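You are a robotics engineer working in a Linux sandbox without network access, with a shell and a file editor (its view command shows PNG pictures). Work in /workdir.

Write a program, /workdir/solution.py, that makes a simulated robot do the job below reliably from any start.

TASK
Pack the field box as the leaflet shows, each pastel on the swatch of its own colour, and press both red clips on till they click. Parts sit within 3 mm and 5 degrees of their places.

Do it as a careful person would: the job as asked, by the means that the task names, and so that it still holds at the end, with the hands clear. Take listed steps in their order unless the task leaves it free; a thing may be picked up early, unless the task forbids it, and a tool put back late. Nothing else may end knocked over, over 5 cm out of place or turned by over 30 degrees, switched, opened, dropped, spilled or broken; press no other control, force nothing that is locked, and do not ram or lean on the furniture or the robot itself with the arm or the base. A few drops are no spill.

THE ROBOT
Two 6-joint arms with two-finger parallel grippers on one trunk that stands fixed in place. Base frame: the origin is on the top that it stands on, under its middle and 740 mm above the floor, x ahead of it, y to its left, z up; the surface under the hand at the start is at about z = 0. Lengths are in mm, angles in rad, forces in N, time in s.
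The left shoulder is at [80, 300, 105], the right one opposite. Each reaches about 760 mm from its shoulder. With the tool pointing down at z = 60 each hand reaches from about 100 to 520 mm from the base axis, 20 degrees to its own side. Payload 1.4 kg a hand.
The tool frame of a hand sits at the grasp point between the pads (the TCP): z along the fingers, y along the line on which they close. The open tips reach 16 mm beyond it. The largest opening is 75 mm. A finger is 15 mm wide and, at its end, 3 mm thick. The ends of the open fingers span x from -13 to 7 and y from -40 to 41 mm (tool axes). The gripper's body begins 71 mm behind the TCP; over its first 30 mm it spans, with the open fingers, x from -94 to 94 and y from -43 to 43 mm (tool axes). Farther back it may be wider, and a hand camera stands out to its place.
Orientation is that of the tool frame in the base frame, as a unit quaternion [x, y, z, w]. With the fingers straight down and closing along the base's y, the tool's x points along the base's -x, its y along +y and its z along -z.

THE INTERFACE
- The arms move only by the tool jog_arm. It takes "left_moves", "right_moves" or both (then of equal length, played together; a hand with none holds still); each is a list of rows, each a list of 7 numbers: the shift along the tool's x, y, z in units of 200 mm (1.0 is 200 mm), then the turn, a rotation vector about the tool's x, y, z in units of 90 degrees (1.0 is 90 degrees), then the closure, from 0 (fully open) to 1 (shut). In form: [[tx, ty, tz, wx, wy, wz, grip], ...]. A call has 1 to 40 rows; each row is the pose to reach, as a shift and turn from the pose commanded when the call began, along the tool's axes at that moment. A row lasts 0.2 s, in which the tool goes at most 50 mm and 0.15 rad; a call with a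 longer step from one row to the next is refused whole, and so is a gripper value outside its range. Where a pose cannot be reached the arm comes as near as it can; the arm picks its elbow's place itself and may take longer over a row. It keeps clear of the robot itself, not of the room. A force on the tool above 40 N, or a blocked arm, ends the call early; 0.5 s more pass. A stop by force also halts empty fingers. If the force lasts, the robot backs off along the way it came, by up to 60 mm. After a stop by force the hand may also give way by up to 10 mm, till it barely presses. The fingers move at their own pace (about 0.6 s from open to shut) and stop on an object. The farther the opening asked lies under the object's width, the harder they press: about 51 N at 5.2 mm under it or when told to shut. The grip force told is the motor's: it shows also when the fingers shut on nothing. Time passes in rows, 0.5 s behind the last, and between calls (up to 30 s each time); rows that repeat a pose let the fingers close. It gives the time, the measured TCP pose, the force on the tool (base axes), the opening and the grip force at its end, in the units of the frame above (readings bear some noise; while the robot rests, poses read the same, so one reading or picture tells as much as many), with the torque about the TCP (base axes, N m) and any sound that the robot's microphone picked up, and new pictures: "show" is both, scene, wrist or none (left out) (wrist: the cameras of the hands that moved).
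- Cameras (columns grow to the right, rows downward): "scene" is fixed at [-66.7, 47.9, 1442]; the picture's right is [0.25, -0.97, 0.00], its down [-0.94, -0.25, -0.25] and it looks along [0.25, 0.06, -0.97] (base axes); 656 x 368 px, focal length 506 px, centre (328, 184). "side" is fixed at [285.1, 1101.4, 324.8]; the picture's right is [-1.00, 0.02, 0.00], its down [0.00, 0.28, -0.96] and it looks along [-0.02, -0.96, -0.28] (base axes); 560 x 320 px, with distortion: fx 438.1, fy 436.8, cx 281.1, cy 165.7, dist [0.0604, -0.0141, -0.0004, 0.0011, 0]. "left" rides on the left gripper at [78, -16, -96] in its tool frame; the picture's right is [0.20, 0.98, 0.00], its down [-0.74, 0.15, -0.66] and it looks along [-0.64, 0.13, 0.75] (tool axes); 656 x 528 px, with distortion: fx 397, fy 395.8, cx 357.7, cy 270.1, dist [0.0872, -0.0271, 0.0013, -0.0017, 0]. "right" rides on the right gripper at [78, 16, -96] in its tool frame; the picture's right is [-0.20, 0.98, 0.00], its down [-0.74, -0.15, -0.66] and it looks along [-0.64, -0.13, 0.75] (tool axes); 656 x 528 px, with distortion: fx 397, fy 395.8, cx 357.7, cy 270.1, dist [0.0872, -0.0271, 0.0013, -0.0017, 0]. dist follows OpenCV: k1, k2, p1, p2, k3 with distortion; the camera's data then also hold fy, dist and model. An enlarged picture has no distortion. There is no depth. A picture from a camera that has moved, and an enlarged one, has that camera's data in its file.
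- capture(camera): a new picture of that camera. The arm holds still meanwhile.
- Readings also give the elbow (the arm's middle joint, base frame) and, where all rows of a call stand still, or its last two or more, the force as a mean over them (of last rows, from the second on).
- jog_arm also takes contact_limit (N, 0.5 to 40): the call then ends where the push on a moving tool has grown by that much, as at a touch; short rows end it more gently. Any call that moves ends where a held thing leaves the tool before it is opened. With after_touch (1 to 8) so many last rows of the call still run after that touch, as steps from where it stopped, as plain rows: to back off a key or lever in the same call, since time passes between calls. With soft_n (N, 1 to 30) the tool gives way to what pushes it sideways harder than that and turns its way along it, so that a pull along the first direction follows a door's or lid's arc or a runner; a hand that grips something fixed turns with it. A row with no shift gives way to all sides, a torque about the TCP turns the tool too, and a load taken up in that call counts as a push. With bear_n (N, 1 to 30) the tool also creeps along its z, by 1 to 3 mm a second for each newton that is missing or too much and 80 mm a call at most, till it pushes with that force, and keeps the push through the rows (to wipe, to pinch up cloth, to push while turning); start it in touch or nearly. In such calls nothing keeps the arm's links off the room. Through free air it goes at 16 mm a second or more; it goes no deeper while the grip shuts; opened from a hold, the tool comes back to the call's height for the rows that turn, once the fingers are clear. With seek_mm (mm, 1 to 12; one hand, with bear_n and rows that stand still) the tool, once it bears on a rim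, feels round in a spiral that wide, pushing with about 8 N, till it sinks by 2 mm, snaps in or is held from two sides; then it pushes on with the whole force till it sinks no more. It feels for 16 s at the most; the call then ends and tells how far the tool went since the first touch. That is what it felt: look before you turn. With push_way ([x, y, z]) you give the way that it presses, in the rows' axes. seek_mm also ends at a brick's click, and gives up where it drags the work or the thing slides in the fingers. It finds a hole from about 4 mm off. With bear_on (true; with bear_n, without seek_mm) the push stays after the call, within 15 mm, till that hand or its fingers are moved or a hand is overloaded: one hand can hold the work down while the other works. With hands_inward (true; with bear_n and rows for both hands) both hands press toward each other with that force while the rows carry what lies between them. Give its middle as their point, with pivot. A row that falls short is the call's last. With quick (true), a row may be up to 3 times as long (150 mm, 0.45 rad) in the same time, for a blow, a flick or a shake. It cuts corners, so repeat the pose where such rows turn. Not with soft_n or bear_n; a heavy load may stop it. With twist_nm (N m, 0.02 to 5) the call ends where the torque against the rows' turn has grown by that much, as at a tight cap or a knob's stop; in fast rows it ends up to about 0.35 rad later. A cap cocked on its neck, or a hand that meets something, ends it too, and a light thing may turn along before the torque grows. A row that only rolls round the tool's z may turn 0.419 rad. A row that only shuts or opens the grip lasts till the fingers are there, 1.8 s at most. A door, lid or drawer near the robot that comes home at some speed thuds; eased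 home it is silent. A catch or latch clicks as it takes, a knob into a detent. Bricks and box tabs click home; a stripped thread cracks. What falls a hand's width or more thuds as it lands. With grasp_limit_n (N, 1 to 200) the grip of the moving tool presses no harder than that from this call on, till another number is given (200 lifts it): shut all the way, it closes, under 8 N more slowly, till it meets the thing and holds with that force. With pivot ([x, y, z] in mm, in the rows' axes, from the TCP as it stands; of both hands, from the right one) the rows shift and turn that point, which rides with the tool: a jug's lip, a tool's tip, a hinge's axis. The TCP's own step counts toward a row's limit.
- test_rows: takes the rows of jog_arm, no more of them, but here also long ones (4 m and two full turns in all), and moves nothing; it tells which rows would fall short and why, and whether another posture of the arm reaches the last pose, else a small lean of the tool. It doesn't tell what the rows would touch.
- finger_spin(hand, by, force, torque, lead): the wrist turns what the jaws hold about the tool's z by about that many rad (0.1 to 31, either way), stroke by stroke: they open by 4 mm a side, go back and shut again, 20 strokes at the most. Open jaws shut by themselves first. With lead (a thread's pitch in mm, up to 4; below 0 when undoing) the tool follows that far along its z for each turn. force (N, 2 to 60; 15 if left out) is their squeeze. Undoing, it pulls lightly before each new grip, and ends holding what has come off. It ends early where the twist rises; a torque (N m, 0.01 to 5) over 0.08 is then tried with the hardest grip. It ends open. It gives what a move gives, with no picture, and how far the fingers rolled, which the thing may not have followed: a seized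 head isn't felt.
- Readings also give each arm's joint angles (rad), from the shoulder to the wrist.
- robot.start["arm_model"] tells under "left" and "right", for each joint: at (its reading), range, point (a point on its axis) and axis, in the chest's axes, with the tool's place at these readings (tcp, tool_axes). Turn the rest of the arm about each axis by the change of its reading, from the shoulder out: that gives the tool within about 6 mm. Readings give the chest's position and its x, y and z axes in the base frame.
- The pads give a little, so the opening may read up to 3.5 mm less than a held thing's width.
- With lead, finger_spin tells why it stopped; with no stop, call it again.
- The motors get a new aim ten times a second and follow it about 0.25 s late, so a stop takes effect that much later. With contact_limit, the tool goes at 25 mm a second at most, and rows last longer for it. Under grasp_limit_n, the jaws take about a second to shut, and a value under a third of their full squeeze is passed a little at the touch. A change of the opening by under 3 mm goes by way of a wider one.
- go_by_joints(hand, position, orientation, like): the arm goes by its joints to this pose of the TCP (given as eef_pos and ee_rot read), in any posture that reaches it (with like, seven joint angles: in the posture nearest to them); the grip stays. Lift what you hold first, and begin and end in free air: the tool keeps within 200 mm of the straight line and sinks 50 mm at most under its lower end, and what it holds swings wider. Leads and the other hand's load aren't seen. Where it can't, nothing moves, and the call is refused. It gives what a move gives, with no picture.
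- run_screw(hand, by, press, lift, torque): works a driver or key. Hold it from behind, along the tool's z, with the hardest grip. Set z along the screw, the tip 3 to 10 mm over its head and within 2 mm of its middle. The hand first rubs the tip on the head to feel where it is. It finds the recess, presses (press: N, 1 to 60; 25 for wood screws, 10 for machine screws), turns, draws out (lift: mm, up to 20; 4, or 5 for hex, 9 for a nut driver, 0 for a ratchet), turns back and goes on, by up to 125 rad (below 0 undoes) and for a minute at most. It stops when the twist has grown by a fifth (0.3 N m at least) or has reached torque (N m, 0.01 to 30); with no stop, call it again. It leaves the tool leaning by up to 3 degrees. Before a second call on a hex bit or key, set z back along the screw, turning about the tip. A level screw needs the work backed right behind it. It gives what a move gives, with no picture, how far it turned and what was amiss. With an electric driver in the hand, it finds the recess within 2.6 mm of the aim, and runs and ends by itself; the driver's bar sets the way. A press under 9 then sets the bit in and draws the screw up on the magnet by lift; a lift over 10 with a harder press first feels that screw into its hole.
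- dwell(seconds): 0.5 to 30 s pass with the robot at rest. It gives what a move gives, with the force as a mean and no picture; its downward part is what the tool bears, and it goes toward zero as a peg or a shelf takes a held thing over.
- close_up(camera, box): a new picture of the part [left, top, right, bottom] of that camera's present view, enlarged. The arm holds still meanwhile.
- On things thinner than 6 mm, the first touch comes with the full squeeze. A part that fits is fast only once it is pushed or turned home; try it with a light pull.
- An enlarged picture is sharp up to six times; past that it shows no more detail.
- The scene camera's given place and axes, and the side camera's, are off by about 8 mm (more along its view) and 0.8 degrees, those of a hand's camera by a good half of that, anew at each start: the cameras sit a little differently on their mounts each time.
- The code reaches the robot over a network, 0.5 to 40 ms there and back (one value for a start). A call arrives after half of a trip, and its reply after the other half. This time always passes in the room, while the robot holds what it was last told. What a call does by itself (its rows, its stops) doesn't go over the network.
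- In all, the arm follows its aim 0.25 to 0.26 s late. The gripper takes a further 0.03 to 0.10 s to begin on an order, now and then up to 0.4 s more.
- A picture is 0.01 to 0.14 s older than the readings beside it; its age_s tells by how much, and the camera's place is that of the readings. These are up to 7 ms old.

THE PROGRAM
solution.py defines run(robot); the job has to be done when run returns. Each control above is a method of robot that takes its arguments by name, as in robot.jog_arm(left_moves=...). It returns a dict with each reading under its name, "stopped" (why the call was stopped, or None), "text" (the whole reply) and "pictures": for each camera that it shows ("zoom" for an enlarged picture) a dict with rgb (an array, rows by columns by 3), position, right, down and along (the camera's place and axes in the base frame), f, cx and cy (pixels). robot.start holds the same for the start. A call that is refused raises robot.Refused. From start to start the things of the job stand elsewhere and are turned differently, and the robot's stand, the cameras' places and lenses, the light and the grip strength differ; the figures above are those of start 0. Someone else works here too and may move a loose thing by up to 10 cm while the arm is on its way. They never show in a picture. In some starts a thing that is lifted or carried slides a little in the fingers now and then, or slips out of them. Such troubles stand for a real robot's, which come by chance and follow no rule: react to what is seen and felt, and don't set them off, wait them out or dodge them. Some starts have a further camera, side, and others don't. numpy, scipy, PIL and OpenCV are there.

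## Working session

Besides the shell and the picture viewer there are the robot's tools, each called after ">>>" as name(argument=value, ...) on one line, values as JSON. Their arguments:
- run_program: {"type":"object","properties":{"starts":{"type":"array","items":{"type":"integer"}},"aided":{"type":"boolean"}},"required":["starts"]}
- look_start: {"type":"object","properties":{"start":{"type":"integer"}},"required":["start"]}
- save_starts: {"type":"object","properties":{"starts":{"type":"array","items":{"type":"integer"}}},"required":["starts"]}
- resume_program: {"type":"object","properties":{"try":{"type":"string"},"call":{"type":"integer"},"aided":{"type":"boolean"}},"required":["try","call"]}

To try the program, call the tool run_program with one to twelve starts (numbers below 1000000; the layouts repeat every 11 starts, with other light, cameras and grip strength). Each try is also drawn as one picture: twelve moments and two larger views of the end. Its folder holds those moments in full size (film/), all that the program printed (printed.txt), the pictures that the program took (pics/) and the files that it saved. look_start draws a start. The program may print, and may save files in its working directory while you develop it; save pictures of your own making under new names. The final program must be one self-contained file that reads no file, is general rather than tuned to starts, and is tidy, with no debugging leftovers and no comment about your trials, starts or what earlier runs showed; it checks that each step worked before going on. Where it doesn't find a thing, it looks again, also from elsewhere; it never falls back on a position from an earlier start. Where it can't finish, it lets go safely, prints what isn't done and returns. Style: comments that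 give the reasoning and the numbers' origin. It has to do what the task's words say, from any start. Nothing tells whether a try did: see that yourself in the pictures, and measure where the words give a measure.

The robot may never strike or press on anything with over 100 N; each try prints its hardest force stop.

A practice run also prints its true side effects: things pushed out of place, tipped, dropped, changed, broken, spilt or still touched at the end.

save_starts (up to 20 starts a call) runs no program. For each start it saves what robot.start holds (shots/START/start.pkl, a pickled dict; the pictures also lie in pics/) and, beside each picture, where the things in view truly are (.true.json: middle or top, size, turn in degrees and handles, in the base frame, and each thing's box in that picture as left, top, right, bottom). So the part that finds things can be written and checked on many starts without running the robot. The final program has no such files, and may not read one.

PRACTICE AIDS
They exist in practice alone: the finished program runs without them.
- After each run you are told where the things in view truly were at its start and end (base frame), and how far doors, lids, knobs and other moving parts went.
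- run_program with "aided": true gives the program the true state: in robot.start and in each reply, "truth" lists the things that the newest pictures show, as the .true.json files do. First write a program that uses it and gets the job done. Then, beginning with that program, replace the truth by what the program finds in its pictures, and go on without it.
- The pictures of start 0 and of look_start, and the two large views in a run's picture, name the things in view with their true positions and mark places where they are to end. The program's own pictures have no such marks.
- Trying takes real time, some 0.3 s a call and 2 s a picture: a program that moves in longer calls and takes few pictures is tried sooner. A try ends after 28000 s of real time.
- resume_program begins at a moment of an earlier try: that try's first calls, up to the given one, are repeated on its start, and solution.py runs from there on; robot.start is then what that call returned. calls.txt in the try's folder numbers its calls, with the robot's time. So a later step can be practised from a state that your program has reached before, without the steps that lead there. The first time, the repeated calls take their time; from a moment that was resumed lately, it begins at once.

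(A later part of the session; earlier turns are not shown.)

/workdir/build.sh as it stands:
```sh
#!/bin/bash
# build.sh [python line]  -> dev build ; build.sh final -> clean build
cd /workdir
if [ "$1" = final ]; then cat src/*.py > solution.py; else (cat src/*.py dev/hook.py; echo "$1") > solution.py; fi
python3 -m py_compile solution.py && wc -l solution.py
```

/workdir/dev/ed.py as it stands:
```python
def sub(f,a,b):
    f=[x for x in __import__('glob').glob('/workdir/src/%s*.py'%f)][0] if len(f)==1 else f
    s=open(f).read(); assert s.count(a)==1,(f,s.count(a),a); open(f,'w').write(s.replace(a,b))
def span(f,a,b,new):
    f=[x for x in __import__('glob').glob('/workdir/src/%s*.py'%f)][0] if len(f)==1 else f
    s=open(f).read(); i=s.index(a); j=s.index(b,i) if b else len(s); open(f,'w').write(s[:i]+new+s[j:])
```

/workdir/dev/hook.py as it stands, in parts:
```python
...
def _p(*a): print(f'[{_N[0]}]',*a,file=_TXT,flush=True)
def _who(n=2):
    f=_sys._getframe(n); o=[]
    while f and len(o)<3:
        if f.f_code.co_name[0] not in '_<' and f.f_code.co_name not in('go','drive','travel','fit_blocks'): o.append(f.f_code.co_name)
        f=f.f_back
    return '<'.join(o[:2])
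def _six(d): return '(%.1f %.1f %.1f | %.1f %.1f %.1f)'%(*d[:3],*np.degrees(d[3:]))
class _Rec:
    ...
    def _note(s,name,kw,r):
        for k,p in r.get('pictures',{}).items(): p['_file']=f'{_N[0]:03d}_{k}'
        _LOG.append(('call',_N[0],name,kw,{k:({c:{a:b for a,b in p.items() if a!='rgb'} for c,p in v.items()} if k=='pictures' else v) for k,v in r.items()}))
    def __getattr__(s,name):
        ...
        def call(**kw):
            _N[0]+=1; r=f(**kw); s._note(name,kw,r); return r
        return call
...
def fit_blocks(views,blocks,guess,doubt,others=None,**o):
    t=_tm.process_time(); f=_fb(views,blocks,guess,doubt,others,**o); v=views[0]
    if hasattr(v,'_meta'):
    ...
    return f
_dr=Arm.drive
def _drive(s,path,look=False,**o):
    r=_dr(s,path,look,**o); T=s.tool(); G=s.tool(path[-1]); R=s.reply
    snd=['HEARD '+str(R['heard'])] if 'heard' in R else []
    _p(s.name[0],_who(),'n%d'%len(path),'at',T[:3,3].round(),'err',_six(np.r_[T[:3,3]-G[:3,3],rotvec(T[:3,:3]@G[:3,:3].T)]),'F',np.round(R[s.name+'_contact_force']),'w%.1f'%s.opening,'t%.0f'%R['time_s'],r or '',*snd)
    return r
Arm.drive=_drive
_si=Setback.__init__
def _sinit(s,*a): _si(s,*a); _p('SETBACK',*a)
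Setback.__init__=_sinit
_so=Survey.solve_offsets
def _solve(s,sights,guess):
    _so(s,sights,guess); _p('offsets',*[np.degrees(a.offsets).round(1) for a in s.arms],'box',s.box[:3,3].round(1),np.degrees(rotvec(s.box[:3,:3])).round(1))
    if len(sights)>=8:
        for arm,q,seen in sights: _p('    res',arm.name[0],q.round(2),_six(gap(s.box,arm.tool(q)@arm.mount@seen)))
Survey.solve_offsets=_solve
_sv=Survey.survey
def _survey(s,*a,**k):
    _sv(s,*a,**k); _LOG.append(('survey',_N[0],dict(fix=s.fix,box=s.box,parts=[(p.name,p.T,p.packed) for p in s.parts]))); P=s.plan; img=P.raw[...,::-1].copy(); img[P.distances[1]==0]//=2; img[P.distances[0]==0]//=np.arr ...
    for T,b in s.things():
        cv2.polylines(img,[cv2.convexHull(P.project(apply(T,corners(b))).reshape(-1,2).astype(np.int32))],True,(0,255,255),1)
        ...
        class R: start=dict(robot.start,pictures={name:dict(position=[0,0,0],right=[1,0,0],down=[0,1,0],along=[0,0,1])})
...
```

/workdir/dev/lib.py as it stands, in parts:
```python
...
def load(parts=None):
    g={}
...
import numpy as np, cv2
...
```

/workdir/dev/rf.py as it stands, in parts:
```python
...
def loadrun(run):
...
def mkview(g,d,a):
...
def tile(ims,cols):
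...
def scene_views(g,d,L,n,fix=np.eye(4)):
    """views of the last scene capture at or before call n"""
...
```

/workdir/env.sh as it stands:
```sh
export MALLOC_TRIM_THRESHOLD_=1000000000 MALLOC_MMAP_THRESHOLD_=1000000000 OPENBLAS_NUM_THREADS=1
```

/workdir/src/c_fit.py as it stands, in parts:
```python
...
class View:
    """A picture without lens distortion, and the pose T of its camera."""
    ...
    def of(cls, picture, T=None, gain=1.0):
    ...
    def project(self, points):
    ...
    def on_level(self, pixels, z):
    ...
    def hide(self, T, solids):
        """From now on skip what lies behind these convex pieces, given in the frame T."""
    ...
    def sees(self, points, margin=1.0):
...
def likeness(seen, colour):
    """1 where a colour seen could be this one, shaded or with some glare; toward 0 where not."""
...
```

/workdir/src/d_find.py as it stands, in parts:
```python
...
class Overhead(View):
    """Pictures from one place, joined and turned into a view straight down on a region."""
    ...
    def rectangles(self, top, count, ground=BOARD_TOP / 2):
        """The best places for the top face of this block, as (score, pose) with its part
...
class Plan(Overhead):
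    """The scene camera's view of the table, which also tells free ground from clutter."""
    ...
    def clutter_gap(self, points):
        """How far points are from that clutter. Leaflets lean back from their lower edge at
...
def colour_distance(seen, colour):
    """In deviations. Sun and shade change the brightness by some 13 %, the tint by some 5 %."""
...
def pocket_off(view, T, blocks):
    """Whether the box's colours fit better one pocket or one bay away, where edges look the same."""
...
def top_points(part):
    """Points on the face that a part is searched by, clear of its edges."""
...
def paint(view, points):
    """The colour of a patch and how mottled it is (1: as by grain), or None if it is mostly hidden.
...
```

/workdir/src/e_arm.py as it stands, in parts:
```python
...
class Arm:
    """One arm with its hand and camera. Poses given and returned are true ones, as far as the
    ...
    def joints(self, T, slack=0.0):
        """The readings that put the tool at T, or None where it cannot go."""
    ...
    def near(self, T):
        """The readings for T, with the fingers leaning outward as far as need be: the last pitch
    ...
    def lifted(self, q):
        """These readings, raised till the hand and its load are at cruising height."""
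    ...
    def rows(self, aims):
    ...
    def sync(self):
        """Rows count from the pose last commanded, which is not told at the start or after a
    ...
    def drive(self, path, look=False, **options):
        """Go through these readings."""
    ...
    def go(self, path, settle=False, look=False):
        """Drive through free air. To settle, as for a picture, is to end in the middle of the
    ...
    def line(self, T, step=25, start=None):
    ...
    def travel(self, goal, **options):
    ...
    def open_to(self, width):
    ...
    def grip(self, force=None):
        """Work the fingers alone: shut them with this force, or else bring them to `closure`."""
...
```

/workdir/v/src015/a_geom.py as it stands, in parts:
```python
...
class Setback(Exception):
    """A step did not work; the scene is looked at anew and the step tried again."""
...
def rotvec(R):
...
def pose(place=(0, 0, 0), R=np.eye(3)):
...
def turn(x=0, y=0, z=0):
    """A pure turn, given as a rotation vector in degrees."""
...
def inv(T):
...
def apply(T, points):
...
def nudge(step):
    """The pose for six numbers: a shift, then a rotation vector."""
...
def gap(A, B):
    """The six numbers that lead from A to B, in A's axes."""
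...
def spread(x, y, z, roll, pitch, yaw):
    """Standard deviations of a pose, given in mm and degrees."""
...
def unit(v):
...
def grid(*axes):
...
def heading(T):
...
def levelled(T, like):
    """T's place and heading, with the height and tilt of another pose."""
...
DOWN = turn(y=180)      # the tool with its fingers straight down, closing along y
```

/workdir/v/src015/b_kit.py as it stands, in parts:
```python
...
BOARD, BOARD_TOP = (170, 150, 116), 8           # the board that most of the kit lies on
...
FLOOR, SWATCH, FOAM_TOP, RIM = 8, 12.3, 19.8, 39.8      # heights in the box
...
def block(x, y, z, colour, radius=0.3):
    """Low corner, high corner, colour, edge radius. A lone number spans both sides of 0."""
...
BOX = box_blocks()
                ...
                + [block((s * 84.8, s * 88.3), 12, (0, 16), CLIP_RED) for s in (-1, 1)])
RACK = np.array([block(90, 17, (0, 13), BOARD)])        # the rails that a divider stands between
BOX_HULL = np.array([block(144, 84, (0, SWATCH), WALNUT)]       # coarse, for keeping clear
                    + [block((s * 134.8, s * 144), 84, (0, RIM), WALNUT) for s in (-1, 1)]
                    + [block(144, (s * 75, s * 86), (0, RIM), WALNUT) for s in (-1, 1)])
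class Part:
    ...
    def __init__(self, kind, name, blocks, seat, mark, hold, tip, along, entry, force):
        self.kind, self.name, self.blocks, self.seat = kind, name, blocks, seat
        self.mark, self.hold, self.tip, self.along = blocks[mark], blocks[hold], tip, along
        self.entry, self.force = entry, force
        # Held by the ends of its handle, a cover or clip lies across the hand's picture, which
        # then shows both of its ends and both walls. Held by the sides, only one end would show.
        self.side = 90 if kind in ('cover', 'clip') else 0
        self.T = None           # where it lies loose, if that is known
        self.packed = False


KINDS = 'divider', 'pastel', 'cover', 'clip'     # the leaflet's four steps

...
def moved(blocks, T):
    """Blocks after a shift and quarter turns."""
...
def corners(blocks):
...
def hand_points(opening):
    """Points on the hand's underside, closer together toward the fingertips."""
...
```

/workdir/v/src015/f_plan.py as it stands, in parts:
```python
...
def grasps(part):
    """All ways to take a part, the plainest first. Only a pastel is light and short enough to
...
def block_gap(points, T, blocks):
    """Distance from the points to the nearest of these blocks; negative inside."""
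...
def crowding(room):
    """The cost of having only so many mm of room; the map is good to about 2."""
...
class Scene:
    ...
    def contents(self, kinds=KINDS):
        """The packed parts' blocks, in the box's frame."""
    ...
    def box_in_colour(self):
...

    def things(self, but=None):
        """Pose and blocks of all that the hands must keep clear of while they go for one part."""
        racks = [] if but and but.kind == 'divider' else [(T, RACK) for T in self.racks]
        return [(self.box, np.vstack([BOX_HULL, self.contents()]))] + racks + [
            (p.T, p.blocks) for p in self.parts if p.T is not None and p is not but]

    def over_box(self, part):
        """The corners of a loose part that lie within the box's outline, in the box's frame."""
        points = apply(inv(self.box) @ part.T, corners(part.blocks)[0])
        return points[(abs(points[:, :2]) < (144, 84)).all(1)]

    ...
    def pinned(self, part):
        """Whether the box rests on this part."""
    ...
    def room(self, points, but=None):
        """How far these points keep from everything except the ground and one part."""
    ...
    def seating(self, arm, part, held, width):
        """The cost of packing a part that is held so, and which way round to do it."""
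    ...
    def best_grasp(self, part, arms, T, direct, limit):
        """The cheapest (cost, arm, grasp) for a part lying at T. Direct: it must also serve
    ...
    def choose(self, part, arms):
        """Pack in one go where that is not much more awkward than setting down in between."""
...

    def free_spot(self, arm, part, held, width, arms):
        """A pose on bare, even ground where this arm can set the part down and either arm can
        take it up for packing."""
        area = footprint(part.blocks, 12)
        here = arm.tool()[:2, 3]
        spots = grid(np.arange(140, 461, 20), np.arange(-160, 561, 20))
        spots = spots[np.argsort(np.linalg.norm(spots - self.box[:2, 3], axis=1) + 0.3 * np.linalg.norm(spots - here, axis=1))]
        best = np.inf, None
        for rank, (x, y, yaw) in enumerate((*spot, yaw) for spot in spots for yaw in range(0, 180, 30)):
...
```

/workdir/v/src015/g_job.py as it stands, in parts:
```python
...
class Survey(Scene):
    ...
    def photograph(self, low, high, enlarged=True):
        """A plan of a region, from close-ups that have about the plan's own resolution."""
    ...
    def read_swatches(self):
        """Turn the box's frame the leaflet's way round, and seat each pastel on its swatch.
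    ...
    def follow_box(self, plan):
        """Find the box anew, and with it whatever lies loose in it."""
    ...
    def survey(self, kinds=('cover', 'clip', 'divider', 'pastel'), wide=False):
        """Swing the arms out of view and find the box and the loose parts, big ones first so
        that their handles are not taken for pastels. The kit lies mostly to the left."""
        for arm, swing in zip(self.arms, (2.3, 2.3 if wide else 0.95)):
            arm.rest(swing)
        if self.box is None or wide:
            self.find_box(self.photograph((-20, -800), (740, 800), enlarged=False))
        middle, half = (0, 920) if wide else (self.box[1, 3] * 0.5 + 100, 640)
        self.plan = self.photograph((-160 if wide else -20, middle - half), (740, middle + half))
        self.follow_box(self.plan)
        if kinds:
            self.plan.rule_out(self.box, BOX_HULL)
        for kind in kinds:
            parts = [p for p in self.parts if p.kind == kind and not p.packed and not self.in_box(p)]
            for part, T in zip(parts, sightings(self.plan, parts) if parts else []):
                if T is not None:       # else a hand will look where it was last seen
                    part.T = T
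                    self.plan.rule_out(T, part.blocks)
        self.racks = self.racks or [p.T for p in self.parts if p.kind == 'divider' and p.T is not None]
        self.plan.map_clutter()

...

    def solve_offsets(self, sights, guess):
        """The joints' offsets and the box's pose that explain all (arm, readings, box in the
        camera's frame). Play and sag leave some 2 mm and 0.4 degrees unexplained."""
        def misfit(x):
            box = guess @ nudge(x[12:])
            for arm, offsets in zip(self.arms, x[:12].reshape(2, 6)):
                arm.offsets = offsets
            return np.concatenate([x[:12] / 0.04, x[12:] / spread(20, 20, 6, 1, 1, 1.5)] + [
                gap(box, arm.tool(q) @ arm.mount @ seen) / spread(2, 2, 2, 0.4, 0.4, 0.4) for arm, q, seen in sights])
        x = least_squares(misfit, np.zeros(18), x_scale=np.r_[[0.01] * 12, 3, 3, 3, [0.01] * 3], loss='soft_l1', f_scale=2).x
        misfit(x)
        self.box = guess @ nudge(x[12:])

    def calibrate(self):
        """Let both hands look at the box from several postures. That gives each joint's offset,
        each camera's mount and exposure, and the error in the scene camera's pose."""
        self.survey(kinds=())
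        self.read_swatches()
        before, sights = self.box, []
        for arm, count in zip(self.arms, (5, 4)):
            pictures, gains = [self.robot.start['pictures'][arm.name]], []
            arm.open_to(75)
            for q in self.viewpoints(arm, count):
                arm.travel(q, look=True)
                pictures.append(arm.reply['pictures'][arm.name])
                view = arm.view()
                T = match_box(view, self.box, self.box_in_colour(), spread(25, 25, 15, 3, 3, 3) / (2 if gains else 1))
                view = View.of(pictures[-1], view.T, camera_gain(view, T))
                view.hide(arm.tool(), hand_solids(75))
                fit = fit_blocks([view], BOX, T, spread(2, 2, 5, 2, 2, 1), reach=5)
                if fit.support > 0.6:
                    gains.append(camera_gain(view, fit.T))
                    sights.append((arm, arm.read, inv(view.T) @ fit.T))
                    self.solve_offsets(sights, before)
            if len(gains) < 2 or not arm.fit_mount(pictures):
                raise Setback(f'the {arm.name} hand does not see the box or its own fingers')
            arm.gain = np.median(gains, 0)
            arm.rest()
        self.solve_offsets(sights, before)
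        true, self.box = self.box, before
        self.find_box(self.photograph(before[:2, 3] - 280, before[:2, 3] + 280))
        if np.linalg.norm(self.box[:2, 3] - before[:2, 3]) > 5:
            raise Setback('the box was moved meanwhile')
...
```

```bash
cd /workdir; . ./env.sh; PYTHONPATH=dev python3 - <<'E'
from ed import *
sub('g','''        for arm, swing in zip(self.arms, (2.3, 2.3 if wide else 0.95)):
            arm.rest(swing)
''','''        self.arms[0].rest(2.3)
        self.arms[1].rest()
''')
span('g','    def solve_offsets','    def calibrate','''    def solve_offsets(self, sights, guess, doubt):
        """The joints' offsets and the box's pose that explain all (arm, readings, box in the
        camera's frame). Play and sag leave some 2 mm and 0.4 degrees unexplained."""
        def misfit(x):
            box = guess @ nudge(x[12:])
            for arm, offsets in zip(self.arms, x[:12].reshape(2, 6)):
                arm.offsets = offsets
            return np.concatenate([x[:12] / 0.04, x[12:] / doubt] + [
                gap(box, arm.tool(q) @ arm.mount @ seen) / spread(2, 2, 2, 0.4, 0.4, 0.4) for arm, q, seen in sights])
        x = least_squares(misfit, np.zeros(18), x_scale=np.r_[[0.01] * 12, 3, 3, 3, [0.01] * 3], loss='soft_l1', f_scale=2).x
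        misfit(x)
        self.box = guess @ nudge(x[12:])

''')
sub('g','''        before, sights = self.box, []
''','''        before, sights, doubt = self.box, [], spread(20, 20, 8, 2, 2, 1.5)
''')
sub('g','''                    self.solve_offsets(sights, before)
''','''                    self.solve_offsets(sights, before, doubt)
''')
sub('g','''        self.solve_offsets(sights, before)
        true, self.box''','''        self.solve_offsets(sights, before, doubt)
        if self.box[2, 2] > np.cos(np.radians(2.5)):    # so nothing is under it: it lies on the board
            self.solve_offsets(sights, levelled(before, pose((0, 0, BOARD_TOP))), spread(20, 20, 0.7, 0.1, 0.1, 1.5))
        true, self.box''')
sub('b','''        self.T = None           # where it lies loose, if that is known
        self.packed = False
''','''        self.T = None           # where it lies loose, if that is known
        self.last = None        # else where it was lost sight of
        self.misses = 0         # how often it has failed to go in
        self.packed = False
''')
span('f','    def things(self','    def over_box','''    def things(self, but=None, box=BOX_HULL):
        """Pose and blocks of all that stands about, but for one part."""
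        return [(self.box, np.vstack([box, self.contents()]))] + [(T, RACK) for T in self.racks] + [
            (p.T, p.blocks) for p in self.parts if p.T is not None and p is not but]

''')
sub('b',"RACK = np.array([block(90, 17, (0, 13), BOARD)])  ","RACK = np.array([block(86, 16, (0, 11), BOARD)])  ")
sub('f','''    def free_spot(''','''    def lookout(self, arm, T, angles):
        """Readings at cruising height over T, with the hand turned by the handiest of these angles."""
        options = [arm.lifted(arm.near(T @ turn(z=angle) @ DOWN)) for angle in angles]
        return min(options, key=lambda q: crowding(self.room(apply(arm.tool(q), hand_points(75))))
                   + 5 * (abs(q[5]) > 2) + abs(q[5] - arm.aim[5]))

    def free_spot(''')
E
cat > src/h_work.py <<'E'
# ---------------------------------------------------------------- handling the parts

def stray(part, T, seat):
    """How far a part at T is from a seat: its corners' greatest sideways and upward miss."""
    points = corners(part.blocks)[0, ::2]
    miss = apply(inv(seat) @ T, points) - points
    return np.linalg.norm(miss[:, :2], axis=1).max(), miss[:, 2].max()


def apparent(view, part, T, seat):
    """The same miss for its top corners, across the line of sight, which a picture tells best."""
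    top = corners(part.blocks)[0, 1::2]
    sight, miss = unit(apply(seat, top) - view.T[:3, 3]), apply(T, top) - apply(seat, top)
    return np.linalg.norm(np.cross(miss, sight), axis=1).max()


class Job(Survey):
    """The map stays as the scene camera gives it, since that keeps neighbours true to each
    other. What a hand sees differs from it by that arm's errors and steers only that hand."""

    def make_way(self, arm):
        """Park the other arm, and cruise 20 mm over the highest thing; cloths reach 50 mm."""
        top = max([apply(T, corners(blocks))[..., 2].max() for T, blocks in self.things()] + [50])
        for other in self.arms:
            other.cruise = top + 20
            if other is not arm and other.aim[0] * other.side < 0.8:
                other.rest()

    def spot(self, view, part):
        """Search a hand's whole picture for a part, on the ground and at three levels in the box."""
        middle = view.on_level(view.centre * [1, 0.7], 0)[:2]
        plan = Overhead([view], middle - 240, middle + 240)
        taken = [p.T if p.T is not None else self.box @ p.seat for p in self.parts if p.T is not None or p.packed]
        rivals = [p.mark[6:9] for p in self.parts if p.kind == part.kind and p.T is None and not p.packed]
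        best = 0.7, None
        for ground in (BOARD_TOP / 2, *(self.box[2, 3] + np.array([SWATCH + 4, SWATCH + 17, RIM]))):
            for _, T in plan.rectangles(part.mark, 25, ground):
                colour, mottle = paint(view, apply(T, top_points(part)))
                inside = (abs(apply(inv(self.box), T[:3, 3])[:2]) < (150, 90)).all()
                if (mottle > 2 or inside != (ground > BOARD_TOP) or likeness(colour, part.mark[6:9]) < 0.5
                        or colour_distance(colour, part.mark[6:9]) > colour_distance(colour, np.array(rivals)).min()):
                    continue
                fit = fit_blocks([view], part.blocks, T, spread(2, 2, 5, 6, 6, 3))
                if (fit.support > best[0] and fit.count > 30 and fit.T[2, 3] > ground - 10
                        and all(np.linalg.norm(gap(other, fit.T)[:3]) > 12 for other in taken)):
                    best = fit.support, fit.T
        return best[1]

    def hunt(self, part):
        """Look for a part that the scene camera does not show with the hands' cameras, first
        where it was lost. Each look takes in some 300 by 200 mm."""
        start = self.box[:2, 3] if part.last is None else part.last
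        places = [start, *sorted(grid([110, 290, 470], np.arange(-340, 641, 196)), key=lambda p: np.linalg.norm(p - start))]
        for place in places:
            arm = min(self.arms, key=lambda a: abs(np.linalg.norm(place - a.base[:2]) - 350) - 40 * a.side)
            self.make_way(arm)
            arm.open_to(75)
            out = place - arm.base[:2]
            T = pose((*(arm.base[:2] + unit(out) * np.linalg.norm(out).clip(200, 450)), 130))
            arm.travel(self.lookout(arm, T, np.degrees(np.arctan2(out[1], out[0])) + np.array([0, 45, -45])), look=True)
            view = arm.view()
            for T, blocks in self.things(box=BOX):
                view.hide(T @ pose((0, 0, -3)), corners(blocks))
            part.T = self.spot(view, part)
            if part.T is not None:
                return
        raise Setback(f'the {part.name} is nowhere to be seen')

    def sight(self, arm, part, guess, doubt):
        """A loose part's pose by the hand's picture; None where other things hide it."""
        view = arm.view()
        for T, blocks in self.things(part, BOX):
            if np.linalg.norm(T[:3, 3] - part.T[:3, 3]) < 250:
                view.hide(guess @ inv(part.T) @ T, corners(blocks))
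        if view.sees(apply(guess, top_points(part))).mean() < 0.35:
            return None
        for wider in (1, 2.5):
            fit = fit_blocks([view], part.blocks, guess, spread(doubt * wider, doubt * wider, *np.array([2, 1.5, 1.5, 1.5]) * wider))
            if fit.support > 0.6:
                break
        if fit.support < 0.45:
            part.T, part.last = None, part.T[:2, 3]
            raise Setback(f'the {part.name} is not where it was')
        return fit.T

    def pick(self, part):
        """Look from high up, look again from just above the part, and take it."""
        arm, grasp = self.choose(part, self.arms)
        self.make_way(arm)
        arm.open_to(grasp.opening)
        arm.travel(arm.lifted(arm.near(part.T @ grasp.reach)), look=True)
        T = self.sight(arm, part, part.T, 5)
        if T is None:       # it lies behind a wall, so look along that
            arm.travel(self.lookout(arm, part.T, [grasp.side + 90, grasp.side - 90]), look=True)
            T = self.sight(arm, part, part.T, 5)
            T = part.T if T is None else T
        if stray(part, T, part.T)[0] > 15:      # more than the arm's error: it has been moved
            part.T = T
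            grasp = self.choose(part, [arm])[1]
            arm.open_to(grasp.opening)
        rise = pose((0, 0, part.hold[5] - part.tip + 7))
        for _ in range(3):
            arm.travel(arm.near(rise @ T @ grasp.reach), look=True)
            before, T = T, self.sight(arm, part, T, 2.5)
            T = before if T is None else T
            if np.linalg.norm(gap(before, T)[:3]) < 5:
                break
        above = arm.near(rise @ T @ grasp.reach)
        arm.go([above] + arm.line(T @ grasp.reach, 10, above), settle=True)
        arm.grip(part.force)
        arm.clicked = False
        if not -3 < arm.opening - grasp.width < 2:
            self.shunned[part, arm, grasp.side] = self.shunned.get((part, arm, grasp.side), 0) + 4
            raise Setback(f'the fingers missed the {part.name}')
        pull = 0
        if self.pinned(part):       # lifting would overturn the box, so draw it out lengthwise
            pull = 35 * np.sign(part.T[:3, 0] @ (part.T[:3, 3] - apply(self.box, self.over_box(part)).mean(0)))
        arm.part, arm.held, arm.width, part.T = part, grasp.held, grasp.width, None
        if pull:
            arm.go(arm.line(pose(pull * T[:3, 0]) @ T @ grasp.reach, 2.5))
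        return arm

    def see_load(self, arm, view):
        """Find how the part sits in the fingers. The pads fix it in three ways; along them it
        is off by a few mm and degrees, and by more if it has slid."""
        blocks, tool, fits = arm.part.blocks, arm.tool(), []
        across = abs(arm.held[1, :2]) > 0.7
        for slack in (2, 5):
            doubt = spread(*np.where(across, 0.5, slack), slack, *np.where(across, slack, 1), 1)
            fits.append(fit_blocks([view], blocks, tool @ arm.held, doubt, normal=across.argmax()))
            if fits[0].support > 0.75:
                break
        fit = fits[-1] if fits[-1].support > fits[0].support + 0.1 else fits[0]
        if fit.support < 0.4:
            raise Setback(f'the {arm.part.name} is not in the fingers as it should be')
        arm.held = inv(tool) @ fit.T
        view.hide(fit.T, corners(blocks))

    def see_box(self, arm, view, doubt):
        """Packed dividers have little play, so they serve as marks too. A cover in the hand
        leaves too little in view to tell the box's tilt, which is why that is kept."""
        marks, others = np.vstack([BOX, self.contents(['divider'])]), self.contents(KINDS[1:])
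        level = (2, 0.2, 0.2) if self.level_known else (5, 2.5, 2.5)
        fit = fit_blocks([view], marks, levelled(arm.box, self.box), spread(doubt, doubt, *level, doubt / 3), others)
        if fit.support < 0.5 or pocket_off(view, fit.T, self.box_in_colour()):
            raise Setback('the box is not where it was')
        arm.box = fit.T
        if not self.level_known and fit.count > 300 and fit.support > 0.7:
            self.box, self.level_known = levelled(self.box, fit.T), True

    def see_both(self, arm, doubt=2):
        view = arm.view()
        self.see_load(arm, view)
        self.see_box(arm, view, doubt)

    def let_go(self, arm):
        arm.open_to(arm.width + 8)
        arm.grip()
        arm.part = None
        arm.rise()

    def set_down(self, arm):
        part = arm.part
        T = self.free_spot(arm, part, arm.held, arm.width, self.arms)
        arm.travel(arm.lifted(arm.near(T @ inv(arm.held))), look=True)
        try:
            self.see_load(arm, arm.view())
        except Setback:
            pass        # the arm is soft enough to set it down however it hangs
        path = arm.line(pose((0, 0, -4)) @ T @ inv(arm.held), 12)
        arm.drive(path + path[-1:] * 2)
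        part.T = T
        self.let_go(arm)

    def lower(self, arm, seat):
        """Line the part up just over its opening, lower it, and tell whether it went in.

        The aims swing by a little more than the joints' friction meanwhile, so that the chamfers
        can guide it. A part that has missed before also circles, mostly along its length, which
        the camera judges worst."""
        part = arm.part

        def tool_at(height, sway=(0, 0)):
            return arm.box @ seat @ pose((*sway, height)) @ inv(arm.held)
        for _ in range(4):
            goal = tool_at(part.entry + 4)
            arm.go(arm.line(goal, 15), look=True)
            self.see_both(arm)
            if stray(part, goal @ arm.held, arm.box @ seat)[0] < 1:
                break
        radius = min(2 * part.misses, 5)
        poses = [tool_at(part.entry + height, radius * np.array([np.cos(k), np.sin(k) / 2]))
                 for k, height in enumerate(np.linspace(3, -5, 19 if radius else 7))]
        poses += [tool_at(height) for height in np.r_[np.arange(part.entry - 5, 0, -4), -1]]
        path = [arm.near(T) + 1.2 * arm.FRICTION * (-1) ** k for k, T in enumerate(poses)]
        arm.drive(path + [arm.near(tool_at(-1.5))] * 2, look=True)
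        if arm.clicked:
            return True
        self.see_both(arm)
        aside, above = stray(part, arm.tool() @ arm.held, arm.box @ seat)
        return aside < 2.5 and above < part.entry - 2.5

    def press(self, arm):
        """The arm gives 0.75 N for each mm that its aim lies too deep: 9, 15 and 22 N here."""
        rest = arm.tool(arm.aim)
        for depth in (12, 20, 30):
            path = arm.line(pose(-depth * arm.box[:3, 2]) @ rest, 3)
            arm.drive(path + path[-1:] * 2)
            if arm.clicked:
                break
        arm.go(arm.line(rest, 8))

    def inspect(self, arm, part, seat):
        """Look at a part in the box from its side, where a raised end shows best."""
        arm.open_to(75)
        arm.travel(self.lookout(arm, arm.box @ seat, [90, -90]), look=True)
        view, others = arm.view(), moved(np.vstack([BOX, self.contents()]), inv(seat))
        bare = arm.view()
        bare.hide(arm.box @ seat, corners(part.blocks))
        self.see_box(arm, bare, 3)
        seat = arm.box @ seat
        snug = fit_blocks([view], part.blocks, seat, spread(0.7, 0.5, 1, 1, 0.5, 0.5), others, start=seat, reach=2)
        loose = fit_blocks([view], part.blocks, seat, spread(2, 1.5, 4, 3, 3.5, 1.5), others, normal=1)
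        fit = loose if loose.support > snug.support + 0.1 else snug
        if fit.support < 0.45 or apparent(view, part, fit.T, seat) > 2.4:
            part.T = self.box @ inv(arm.box) @ (fit.T if fit.support > 0.45 else seat)
            part.misses += 1
            raise Setback(f'the {part.name} does not sit right')

    def insert(self, arm, seat):
        """Bring the held part to its seat, let go and look whether it sits there."""
        part = arm.part
        arm.travel(arm.lifted(arm.near(arm.box @ seat @ pose((0, 0, part.entry + 4)) @ inv(arm.held))), look=True)
        self.see_both(arm, 5)
        for _ in range(3):
            if self.seating(arm, part, arm.held, arm.width)[0] > 25:
                return      # it has turned in the fingers
            if self.lower(arm, seat):
                break
            part.misses += 1
        else:
            return
        if part.kind == 'clip':
            self.press(arm)
        part.T = self.box @ seat
        self.let_go(arm)
        if not arm.clicked:
            self.inspect(arm, part, seat)
        part.T, part.packed = None, True

    def holder(self, part):
        return next((arm for arm in self.arms if arm.part is part), None)

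    def pack(self, part):
        """Pack a part, by way of a free spot where it must change hands or grips."""
        for _ in range(4):
            if part.T is None and not self.holder(part):
                self.hunt(part)
            arm = self.holder(part) or self.pick(part)
            self.make_way(arm)
            cost, seat = self.seating(arm, part, arm.held, arm.width)
            if cost < 25:
                self.insert(arm, seat)
            if part.packed:
                return
            self.set_down(arm)
        raise Setback(f'no grip on the {part.name} serves to pack it')

    def secure(self, part):
        """Make sure that a part is found and that the box does not rest on it."""
        if part.T is None and not self.holder(part):
            self.hunt(part)
        if self.pinned(part):
            arm = self.pick(part)
            self.box, self.level_known = levelled(self.box, pose((0, 0, BOARD_TOP))), False
            self.set_down(arm)
            self.survey()

    def recover(self, thorough):
        """Get the hands clear, then look at everything anew. A part that is still held stays so
        at first, as the box may have been moved onto a spot that was free."""
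        for arm in self.arms:
            if arm.closure == 1:
                part = arm.part
                arm.grip()
                if part and arm.clicked and part.kind == 'clip':    # lifting it would lift the box
                    part.packed = True
                elif part and arm.opening < arm.width - 4.5:
                    part.last = arm.tool()[:2, 3]
                elif part:
                    continue
                arm.width = max(arm.opening, arm.width if part else 0)
                self.let_go(arm)
        for arm in self.arms:
            if arm.part:
                arm.rest()
                self.follow_box(self.photograph(self.box[:2, 3] - 320, self.box[:2, 3] + 320))
                if not thorough:
                    return
                self.set_down(arm)
        if self.plan is not None:
            self.survey(wide=thorough)

    def insist(self, tries, step, *arguments):
        """Try a step so many times; tell whether it worked."""
        for count in range(tries):
            try:
                step(*arguments)
                return True
            except (Setback, self.robot.Refused) as trouble:
                print('trying anew:', trouble)
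            try:
                self.recover(thorough=count > 0)
            except (Setback, self.robot.Refused) as trouble:
                print('while recovering:', trouble)
        return False

    def prepare(self):
        for arm in self.arms:
            arm.sync()
        self.calibrate()
        self.survey()

    def work(self):
        if self.insist(3, self.prepare):
            for part in self.parts:
                self.insist(2, self.secure, part)
            for kind in KINDS:
                parts = [p for p in self.parts if p.kind == kind]
                for part in parts * 2:
                    self.insist(4, lambda: part.packed or self.pack(part))
                if not all(p.packed for p in parts):
                    break
        for arm in self.arms:
            self.insist(2, arm.rest)
        print('not done:', [p.name for p in self.parts if not p.packed])


def run(robot):
    Job(robot).work()
E
python3 - <<'E'
import sys; sys.path.insert(0,'/workdir/dev')
from ed import *
H='/workdir/dev/hook.py'
span(H,'_dr=Arm.drive','_si=Setback','''_dr=Arm.drive
def _drive(s,path,look=False,**o):
    try: _dr(s,path,look,**o)
    finally:
        T=s.tool(); G=s.tool(path[-1]); R=s.reply
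        snd=['HEARD '+str(R['heard'])] if 'heard' in R else []
        _p(s.name[0],_who(),'n%d'%len(path),'at',T[:3,3].round(),'err',_six(np.r_[T[:3,3]-G[:3,3],rotvec(T[:3,:3]@G[:3,:3].T)]),'F',np.round(R[s.name+'_contact_force']),'w%.1f'%s.opening,'t%.0f'%R['time_s'],*snd)
Arm.drive=_drive
_ap=apparent
def apparent(view,part,T,seat):
    a=_ap(view,part,T,seat); _p('SEATED',part.name,round(a,1)); return a
_lo=Job.lower
def _lower(s,arm,seat):
    r=_lo(s,arm,seat); _p('LOWER' if r else 'MISSED',arm.part.name,'%.1f %.1f'%stray(arm.part,arm.tool()@arm.held,arm.box@seat)); return r
Job.lower=_lower
_hu=Job.hunt
def _hunt(s,part):
    _p('HUNT',part.name); _hu(s,part); _p('HUNT found',part.T[:3,3].round(),np.degrees(rotvec(part.T[:3,:3])).round())
Job.hunt=_hunt
''')
sub(H,'''def _solve(s,sights,guess):
    _so(s,sights,guess);''','''def _solve(s,sights,guess,doubt):
    _so(s,sights,guess,doubt);''')
sub(H,'''    if len(sights)>=8:''','''    if len(sights)>=8 and doubt[2]<1:''')
sub(H,"s._note(name,kw,r); return r","s._note(name,kw,r); ('heard' in r and r['heard']!='snap') and _p('SOUND',r['heard']); return r")
E
cat > dev/ov.sh <<'E'
#!/bin/bash
# overview of a run: setbacks, surveys with missing parts, sounds, doubtful seats
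for r in "$@"; do for d in /workdir/runs/$r*; do echo "== $(basename $d) $(tail -2 $d/printed.txt | tr '\n' ' ' | cut -c1-150)"; awk '/SETBACK|SOUND|Traceback|Error|MISSED|HUNT/ {print substr($0,1,110)} /survey box/ && !/missing \[\]/ && !/divider 1.*divider 2.*pink/ {print substr($0,1,140)} /SEATED/ {if ($NF>1.9) print}' $d/trace.txt; done; done
E
./build.sh ""; sed -n 1,12p dev/t18.py
```

```text
1815 solution.py
from lib import *
g=load('abcde'); globals().update(g)
class R: pass
out={'left':[],'right':[]}; ims=[]
for s in range(0,22):
    r=R(); r.start=pickle.load(open(f'shots/{s}/start.pkl','rb')) if s<11 else pickle.load(open(f'runs/009_start{s}/log.pkl','rb'))[0]['r']
    for h in out:
        a=Arm(r,h); v=View.of(r.start['pictures'][h],np.eye(4)); G=inv(a.mount)
        f=Fit([v],lambda v,T:finger_edges(v,T,a.opening),G,spread(5,5,5,.6,.6,.6),reach=6)
        d=gap(pose(a.mount[:3,3]),inv(f.T)@inv(pose(R=a.mount[:3,:3]))); out[h].append(d)
        print(s,h,d[:3],np.degrees(d[3:]),round(f.support,2),end=' | ' if h=='left' else '\n')
        if s in (0,13): cv2.imwrite(f'v/f{s}{h}.png',show(g,v,[f],1.5)[250:])
```

```bash
cd /workdir; . ./env.sh; ls runs/009_start13/pics | grep png; cat > dev/t36.py <<'E'
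from rf import *
g=load(); globals().update({k:v for k,v in g.items() if k[0]!='_'})
def rd(f):
    p=json.load(open(f[:-4]+'.json')); p['rgb']=cv2.imread(f)[...,::-1].copy(); return p
def scene(n):
    class R: start=pickle.load(open(f'/workdir/shots/{n%11}/start.pkl','rb'))
    j=Job(R)
    if n>=11:
        F=sorted(glob.glob(f'/workdir/runs/009_start{n}/pics/*.png')); k=max(i for i,f in enumerate(F) if 'scene' in f)
        V=[View.of(rd(F[k]))]; V+=[View.of(rd(f),V[0].T) for f in F[k+1:] if 'zoom' in f]
    else:
        d,L=loadrun(f'015_start{n}'); s=[l for l in L if l[0]=='survey'][1]; V=scene_views(g,d,L,s[1])
    j.photograph=lambda low,high,enlarged=True:Plan(V,low,high)
    for a in j.arms: a.rest=lambda *a:None
    j.survey(kinds=()); j.read_swatches()
    # align with the truth by the box
    t=json.load(open(glob.glob(f'/workdir/shots/{n%11}/pics/*scene.true.json')[0]))['things']; b=[x for x in t if 'box' in x['name']][0]
    true=pose((*b['centre'][:2],8 if b['tilt']==0 else 13))@turn(z=b['yaw']); mid=(0,0,FOAM_TOP)
    ch=pose(apply(true,mid))@turn(z=heading(true)-heading(j.box))@pose(-apply(j.box,mid))
    for v in V: v.T=ch@v.T
    j.box=true if b['tilt']==0 else true@turn(y=5.,x=-2); j.survey()
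    return j,t
if __name__=='__main__':
  for n in map(int,sys.argv[1:]):
    j,t=scene(n); P=np.array([x['centre'][:2] for x in t]); o=[]
    for p in j.parts:
        if p.T is None: o.append('MISSING '+p.name); continue
        e=np.linalg.norm(P-p.T[:2,3],axis=1).min()
        if p.kind in('pastel','cover') and e>9: o.append('OFF %s %.0f'%(p.name,e))
        if j.pinned(p): o.append('PINNED '+p.name)
        c,a,gr=j.best_grasp(p,j.arms,p.T,False,80)
        if c>8:
            R=(p.T@gr.reach) if a else None
            o.append('%s(%d,%d) c%.0f'%(p.name[:6],*p.T[:2,3],c)+(' s%d lean%.0f room%.0f'%(gr.side,np.degrees(np.arccos(-R[2,2])),j.room(apply(R,hand_points(gr.opening)),p)) if a else ''))
        if p.kind=='divider': p.T=None; p.packed=True
    print(n,'; '.join(o),flush=True)
E
cd dev; (python3 t36.py 1 2 3 4 11 12 13 > ../v/o1.txt 2>&1 &  python3 t36.py 14 15 16 17 18 19 20 21 > ../v/o2.txt 2>&1; wait); cat ../v/o1.txt ../v/o2.txt
```

```text
000_left.png
000_right.png
000_scene.png
000_side.png
002_left.png
005_right.png
006_zoom.png
007_zoom.png
008_zoom.png
009_zoom.png
010_scene.png
1 orange(655,-69) c80; brown (576,-61) c10 s0 lean31 room6
2 red pa(554,-46) c8 s0 lean30 room6; PINNED teal pastel
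3 
4 teal p(604,-92) c14 s180 lean33 room4
11 
12 orange(652,-69) c80; brown (575,-61) c9 s0 lean32 room4
13 divide(438,289) c20 s0 lean3 room-1; PINNED teal pastel
14 
15 teal p(606,-93) c18 s90 lean39 room3
16 green (604,-54) c15 s180 lean32 room2
17 red pa(620,-110) c80
18 MISSING divider 2
19 orange(593,-107) c22 s180 lean41 room3; MISSING purple pastel; brown (138,215) c24 s270 lean16 room0
20 red pa(144,190) c8 s90 lean1 room4; green (524,-158) c8 s0 lean22 room12
21 
```

```bash
cd /workdir; . ./env.sh; cat > dev/t37.py <<'E'
from t36 import *
ims=[]
for n,name in ((12,'orange'),(17,'red'),(18,None),(19,None)):
    j,t=scene(n); P=j.plan; img=P.raw[...,::-1].copy(); img[P.distances[1]==0]//=2; img[P.distances[0]==0]//=np.array([1,2,2],np.uint8)
    for T,b in j.things(): cv2.polylines(img,[cv2.convexHull(P.project(apply(T,corners(b))).reshape(-1,2).astype(np.int32))],True,(0,255,255),1)
    ims.append(np.rot90(img)[:,150:].copy())
    if not name: continue
    p=[p for p in j.parts if p.name.startswith(name)][0]; a=j.arms[1]; rows=[]
    for gr in j.grasps['pastel']:
        T=p.T@gr.reach
        if a.joints(pose((0,0,12))@T,0.03) is None or a.joints(T,.06) is None: continue
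        pts=apply(T,hand_points(gr.opening)); gaps=[block_gap(pts,Tt,b) for Tt,b in j.things(p)]
        rows.append((round(gr.cost),gr.side,gr.pitch,round(np.degrees(np.arccos(-T[2,2]))),'clut %.0f'%P.clutter_gap(pts).min(),'thing %.0f'%min(gaps),'low %.0f'%pts[:,2].min()))
    print(n,heading(p.T),len(rows)); [print('  ',*r) for r in rows[:7]]
cv2.imwrite('/workdir/v/a.jpg',tile(ims,2))
E
cd dev; python3 t37.py
```

```text
12 -119.10153017511855 13
   16 180 -38 44 clut -48 thing 12 low 3
   18 180 -30 37 clut -35 thing 10 low 2
   18 180 -38 44 clut -44 thing 12 low 2
   19 180 -38 42 clut -46 thing 14 low 5
   19 180 -38 43 clut -65 thing 14 low 2
   19 180 -38 45 clut -32 thing 9 low 2
   20 180 -38 42 clut -31 thing 14 low 6
17 -79.48256679935122 37
   10 0 10 22 clut -72 thing 97 low 2
   12 0 20 28 clut -74 thing 97 low 2
   12 180 -20 28 clut -62 thing 79 low 1
   12 0 10 22 clut -64 thing 94 low 2
   12 0 20 24 clut -75 thing 91 low 5
   13 0 10 23 clut -74 thing 83 low 2
   15 0 20 28 clut -70 thing 95 low 2
```

View /workdir/v/a.jpg

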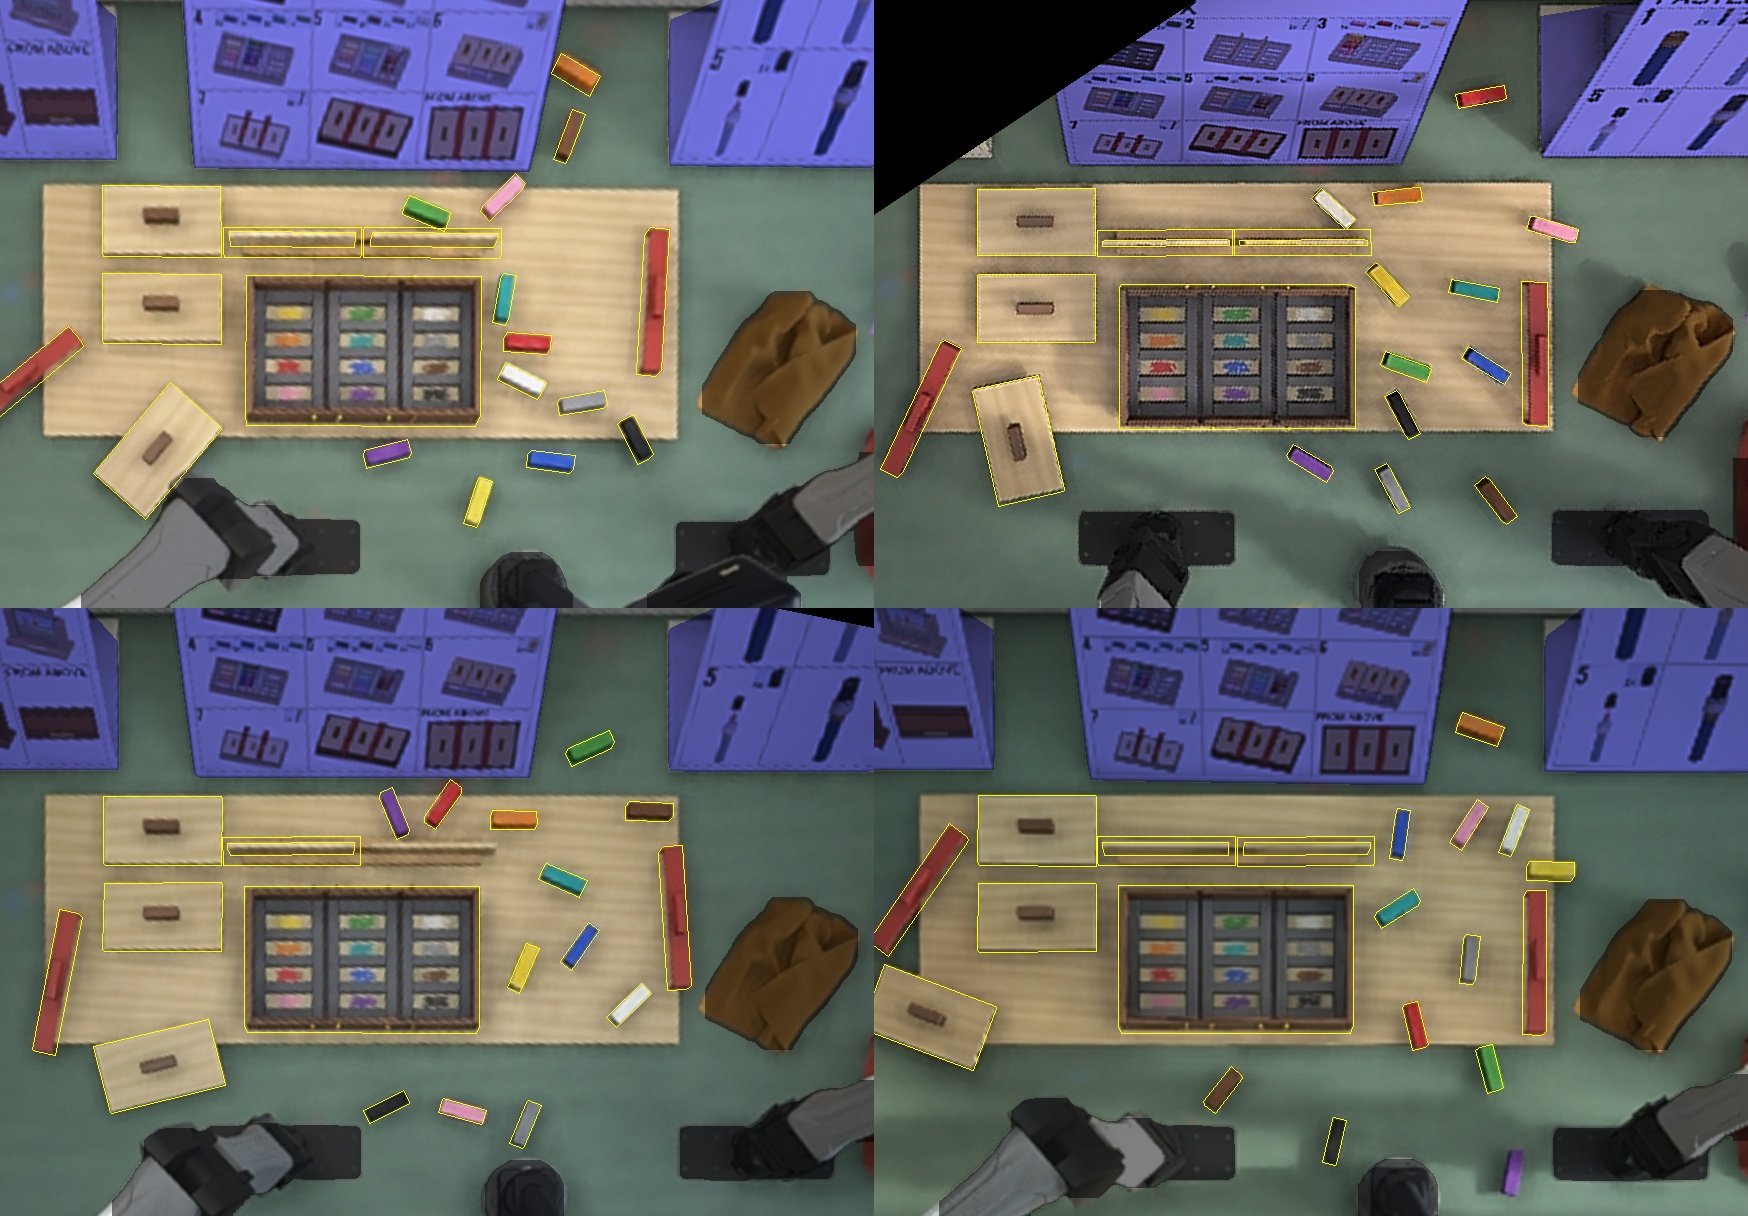

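```bash
cd /workdir; . ./env.sh; cat > dev/t38.py <<'E'
from rf import *
g=load(); globals().update({k:v for k,v in g.items() if k[0]!='_'})
ims=[]
for n in range(11):
    class R: start=pickle.load(open(f'/workdir/shots/{n}/start.pkl','rb'))
    if 'side' not in R.start['pictures']: continue
    a=Arm(R,'left'); v=View.of(R.start['pictures']['side']); S=5
    img=cv2.resize(v.raw[...,::-1],None,fx=S,fy=S,interpolation=cv2.INTER_CUBIC); c=v.project(a.tool()[:3,3])*S
    for u in v.project(apply(a.tool(),hand_points(75)))*S: cv2.circle(img,tuple(u.astype(int)),1,(0,255,255),-1)
    x,y=c.astype(int); ims.append(img[max(y-620,0):y+130,max(x-520,0):x+330]); print(n,v.T[:3,3])
    if len(ims)==2: break
cv2.imwrite('/workdir/v/a.jpg',tile(ims,2))
d,L=loadrun('015_start1')
for l in L:
    if l[0]=='fit' and l[1]==174: v=mkview(g,d,l[3]); print(v.on_level(np.array([(620-490+80,328),(860-490+80,240),(760-490+80,277)]),0))
E
cd dev; python3 t38.py
```

```text
0 [ 285.1 1101.4  324.8]
1 [-295.3 -545.8  352.8]
[[ 672.21 -203.99    0.  ]
 [ 685.63  -37.25    0.  ]
 [ 680.72 -103.77    0.  ]]
```

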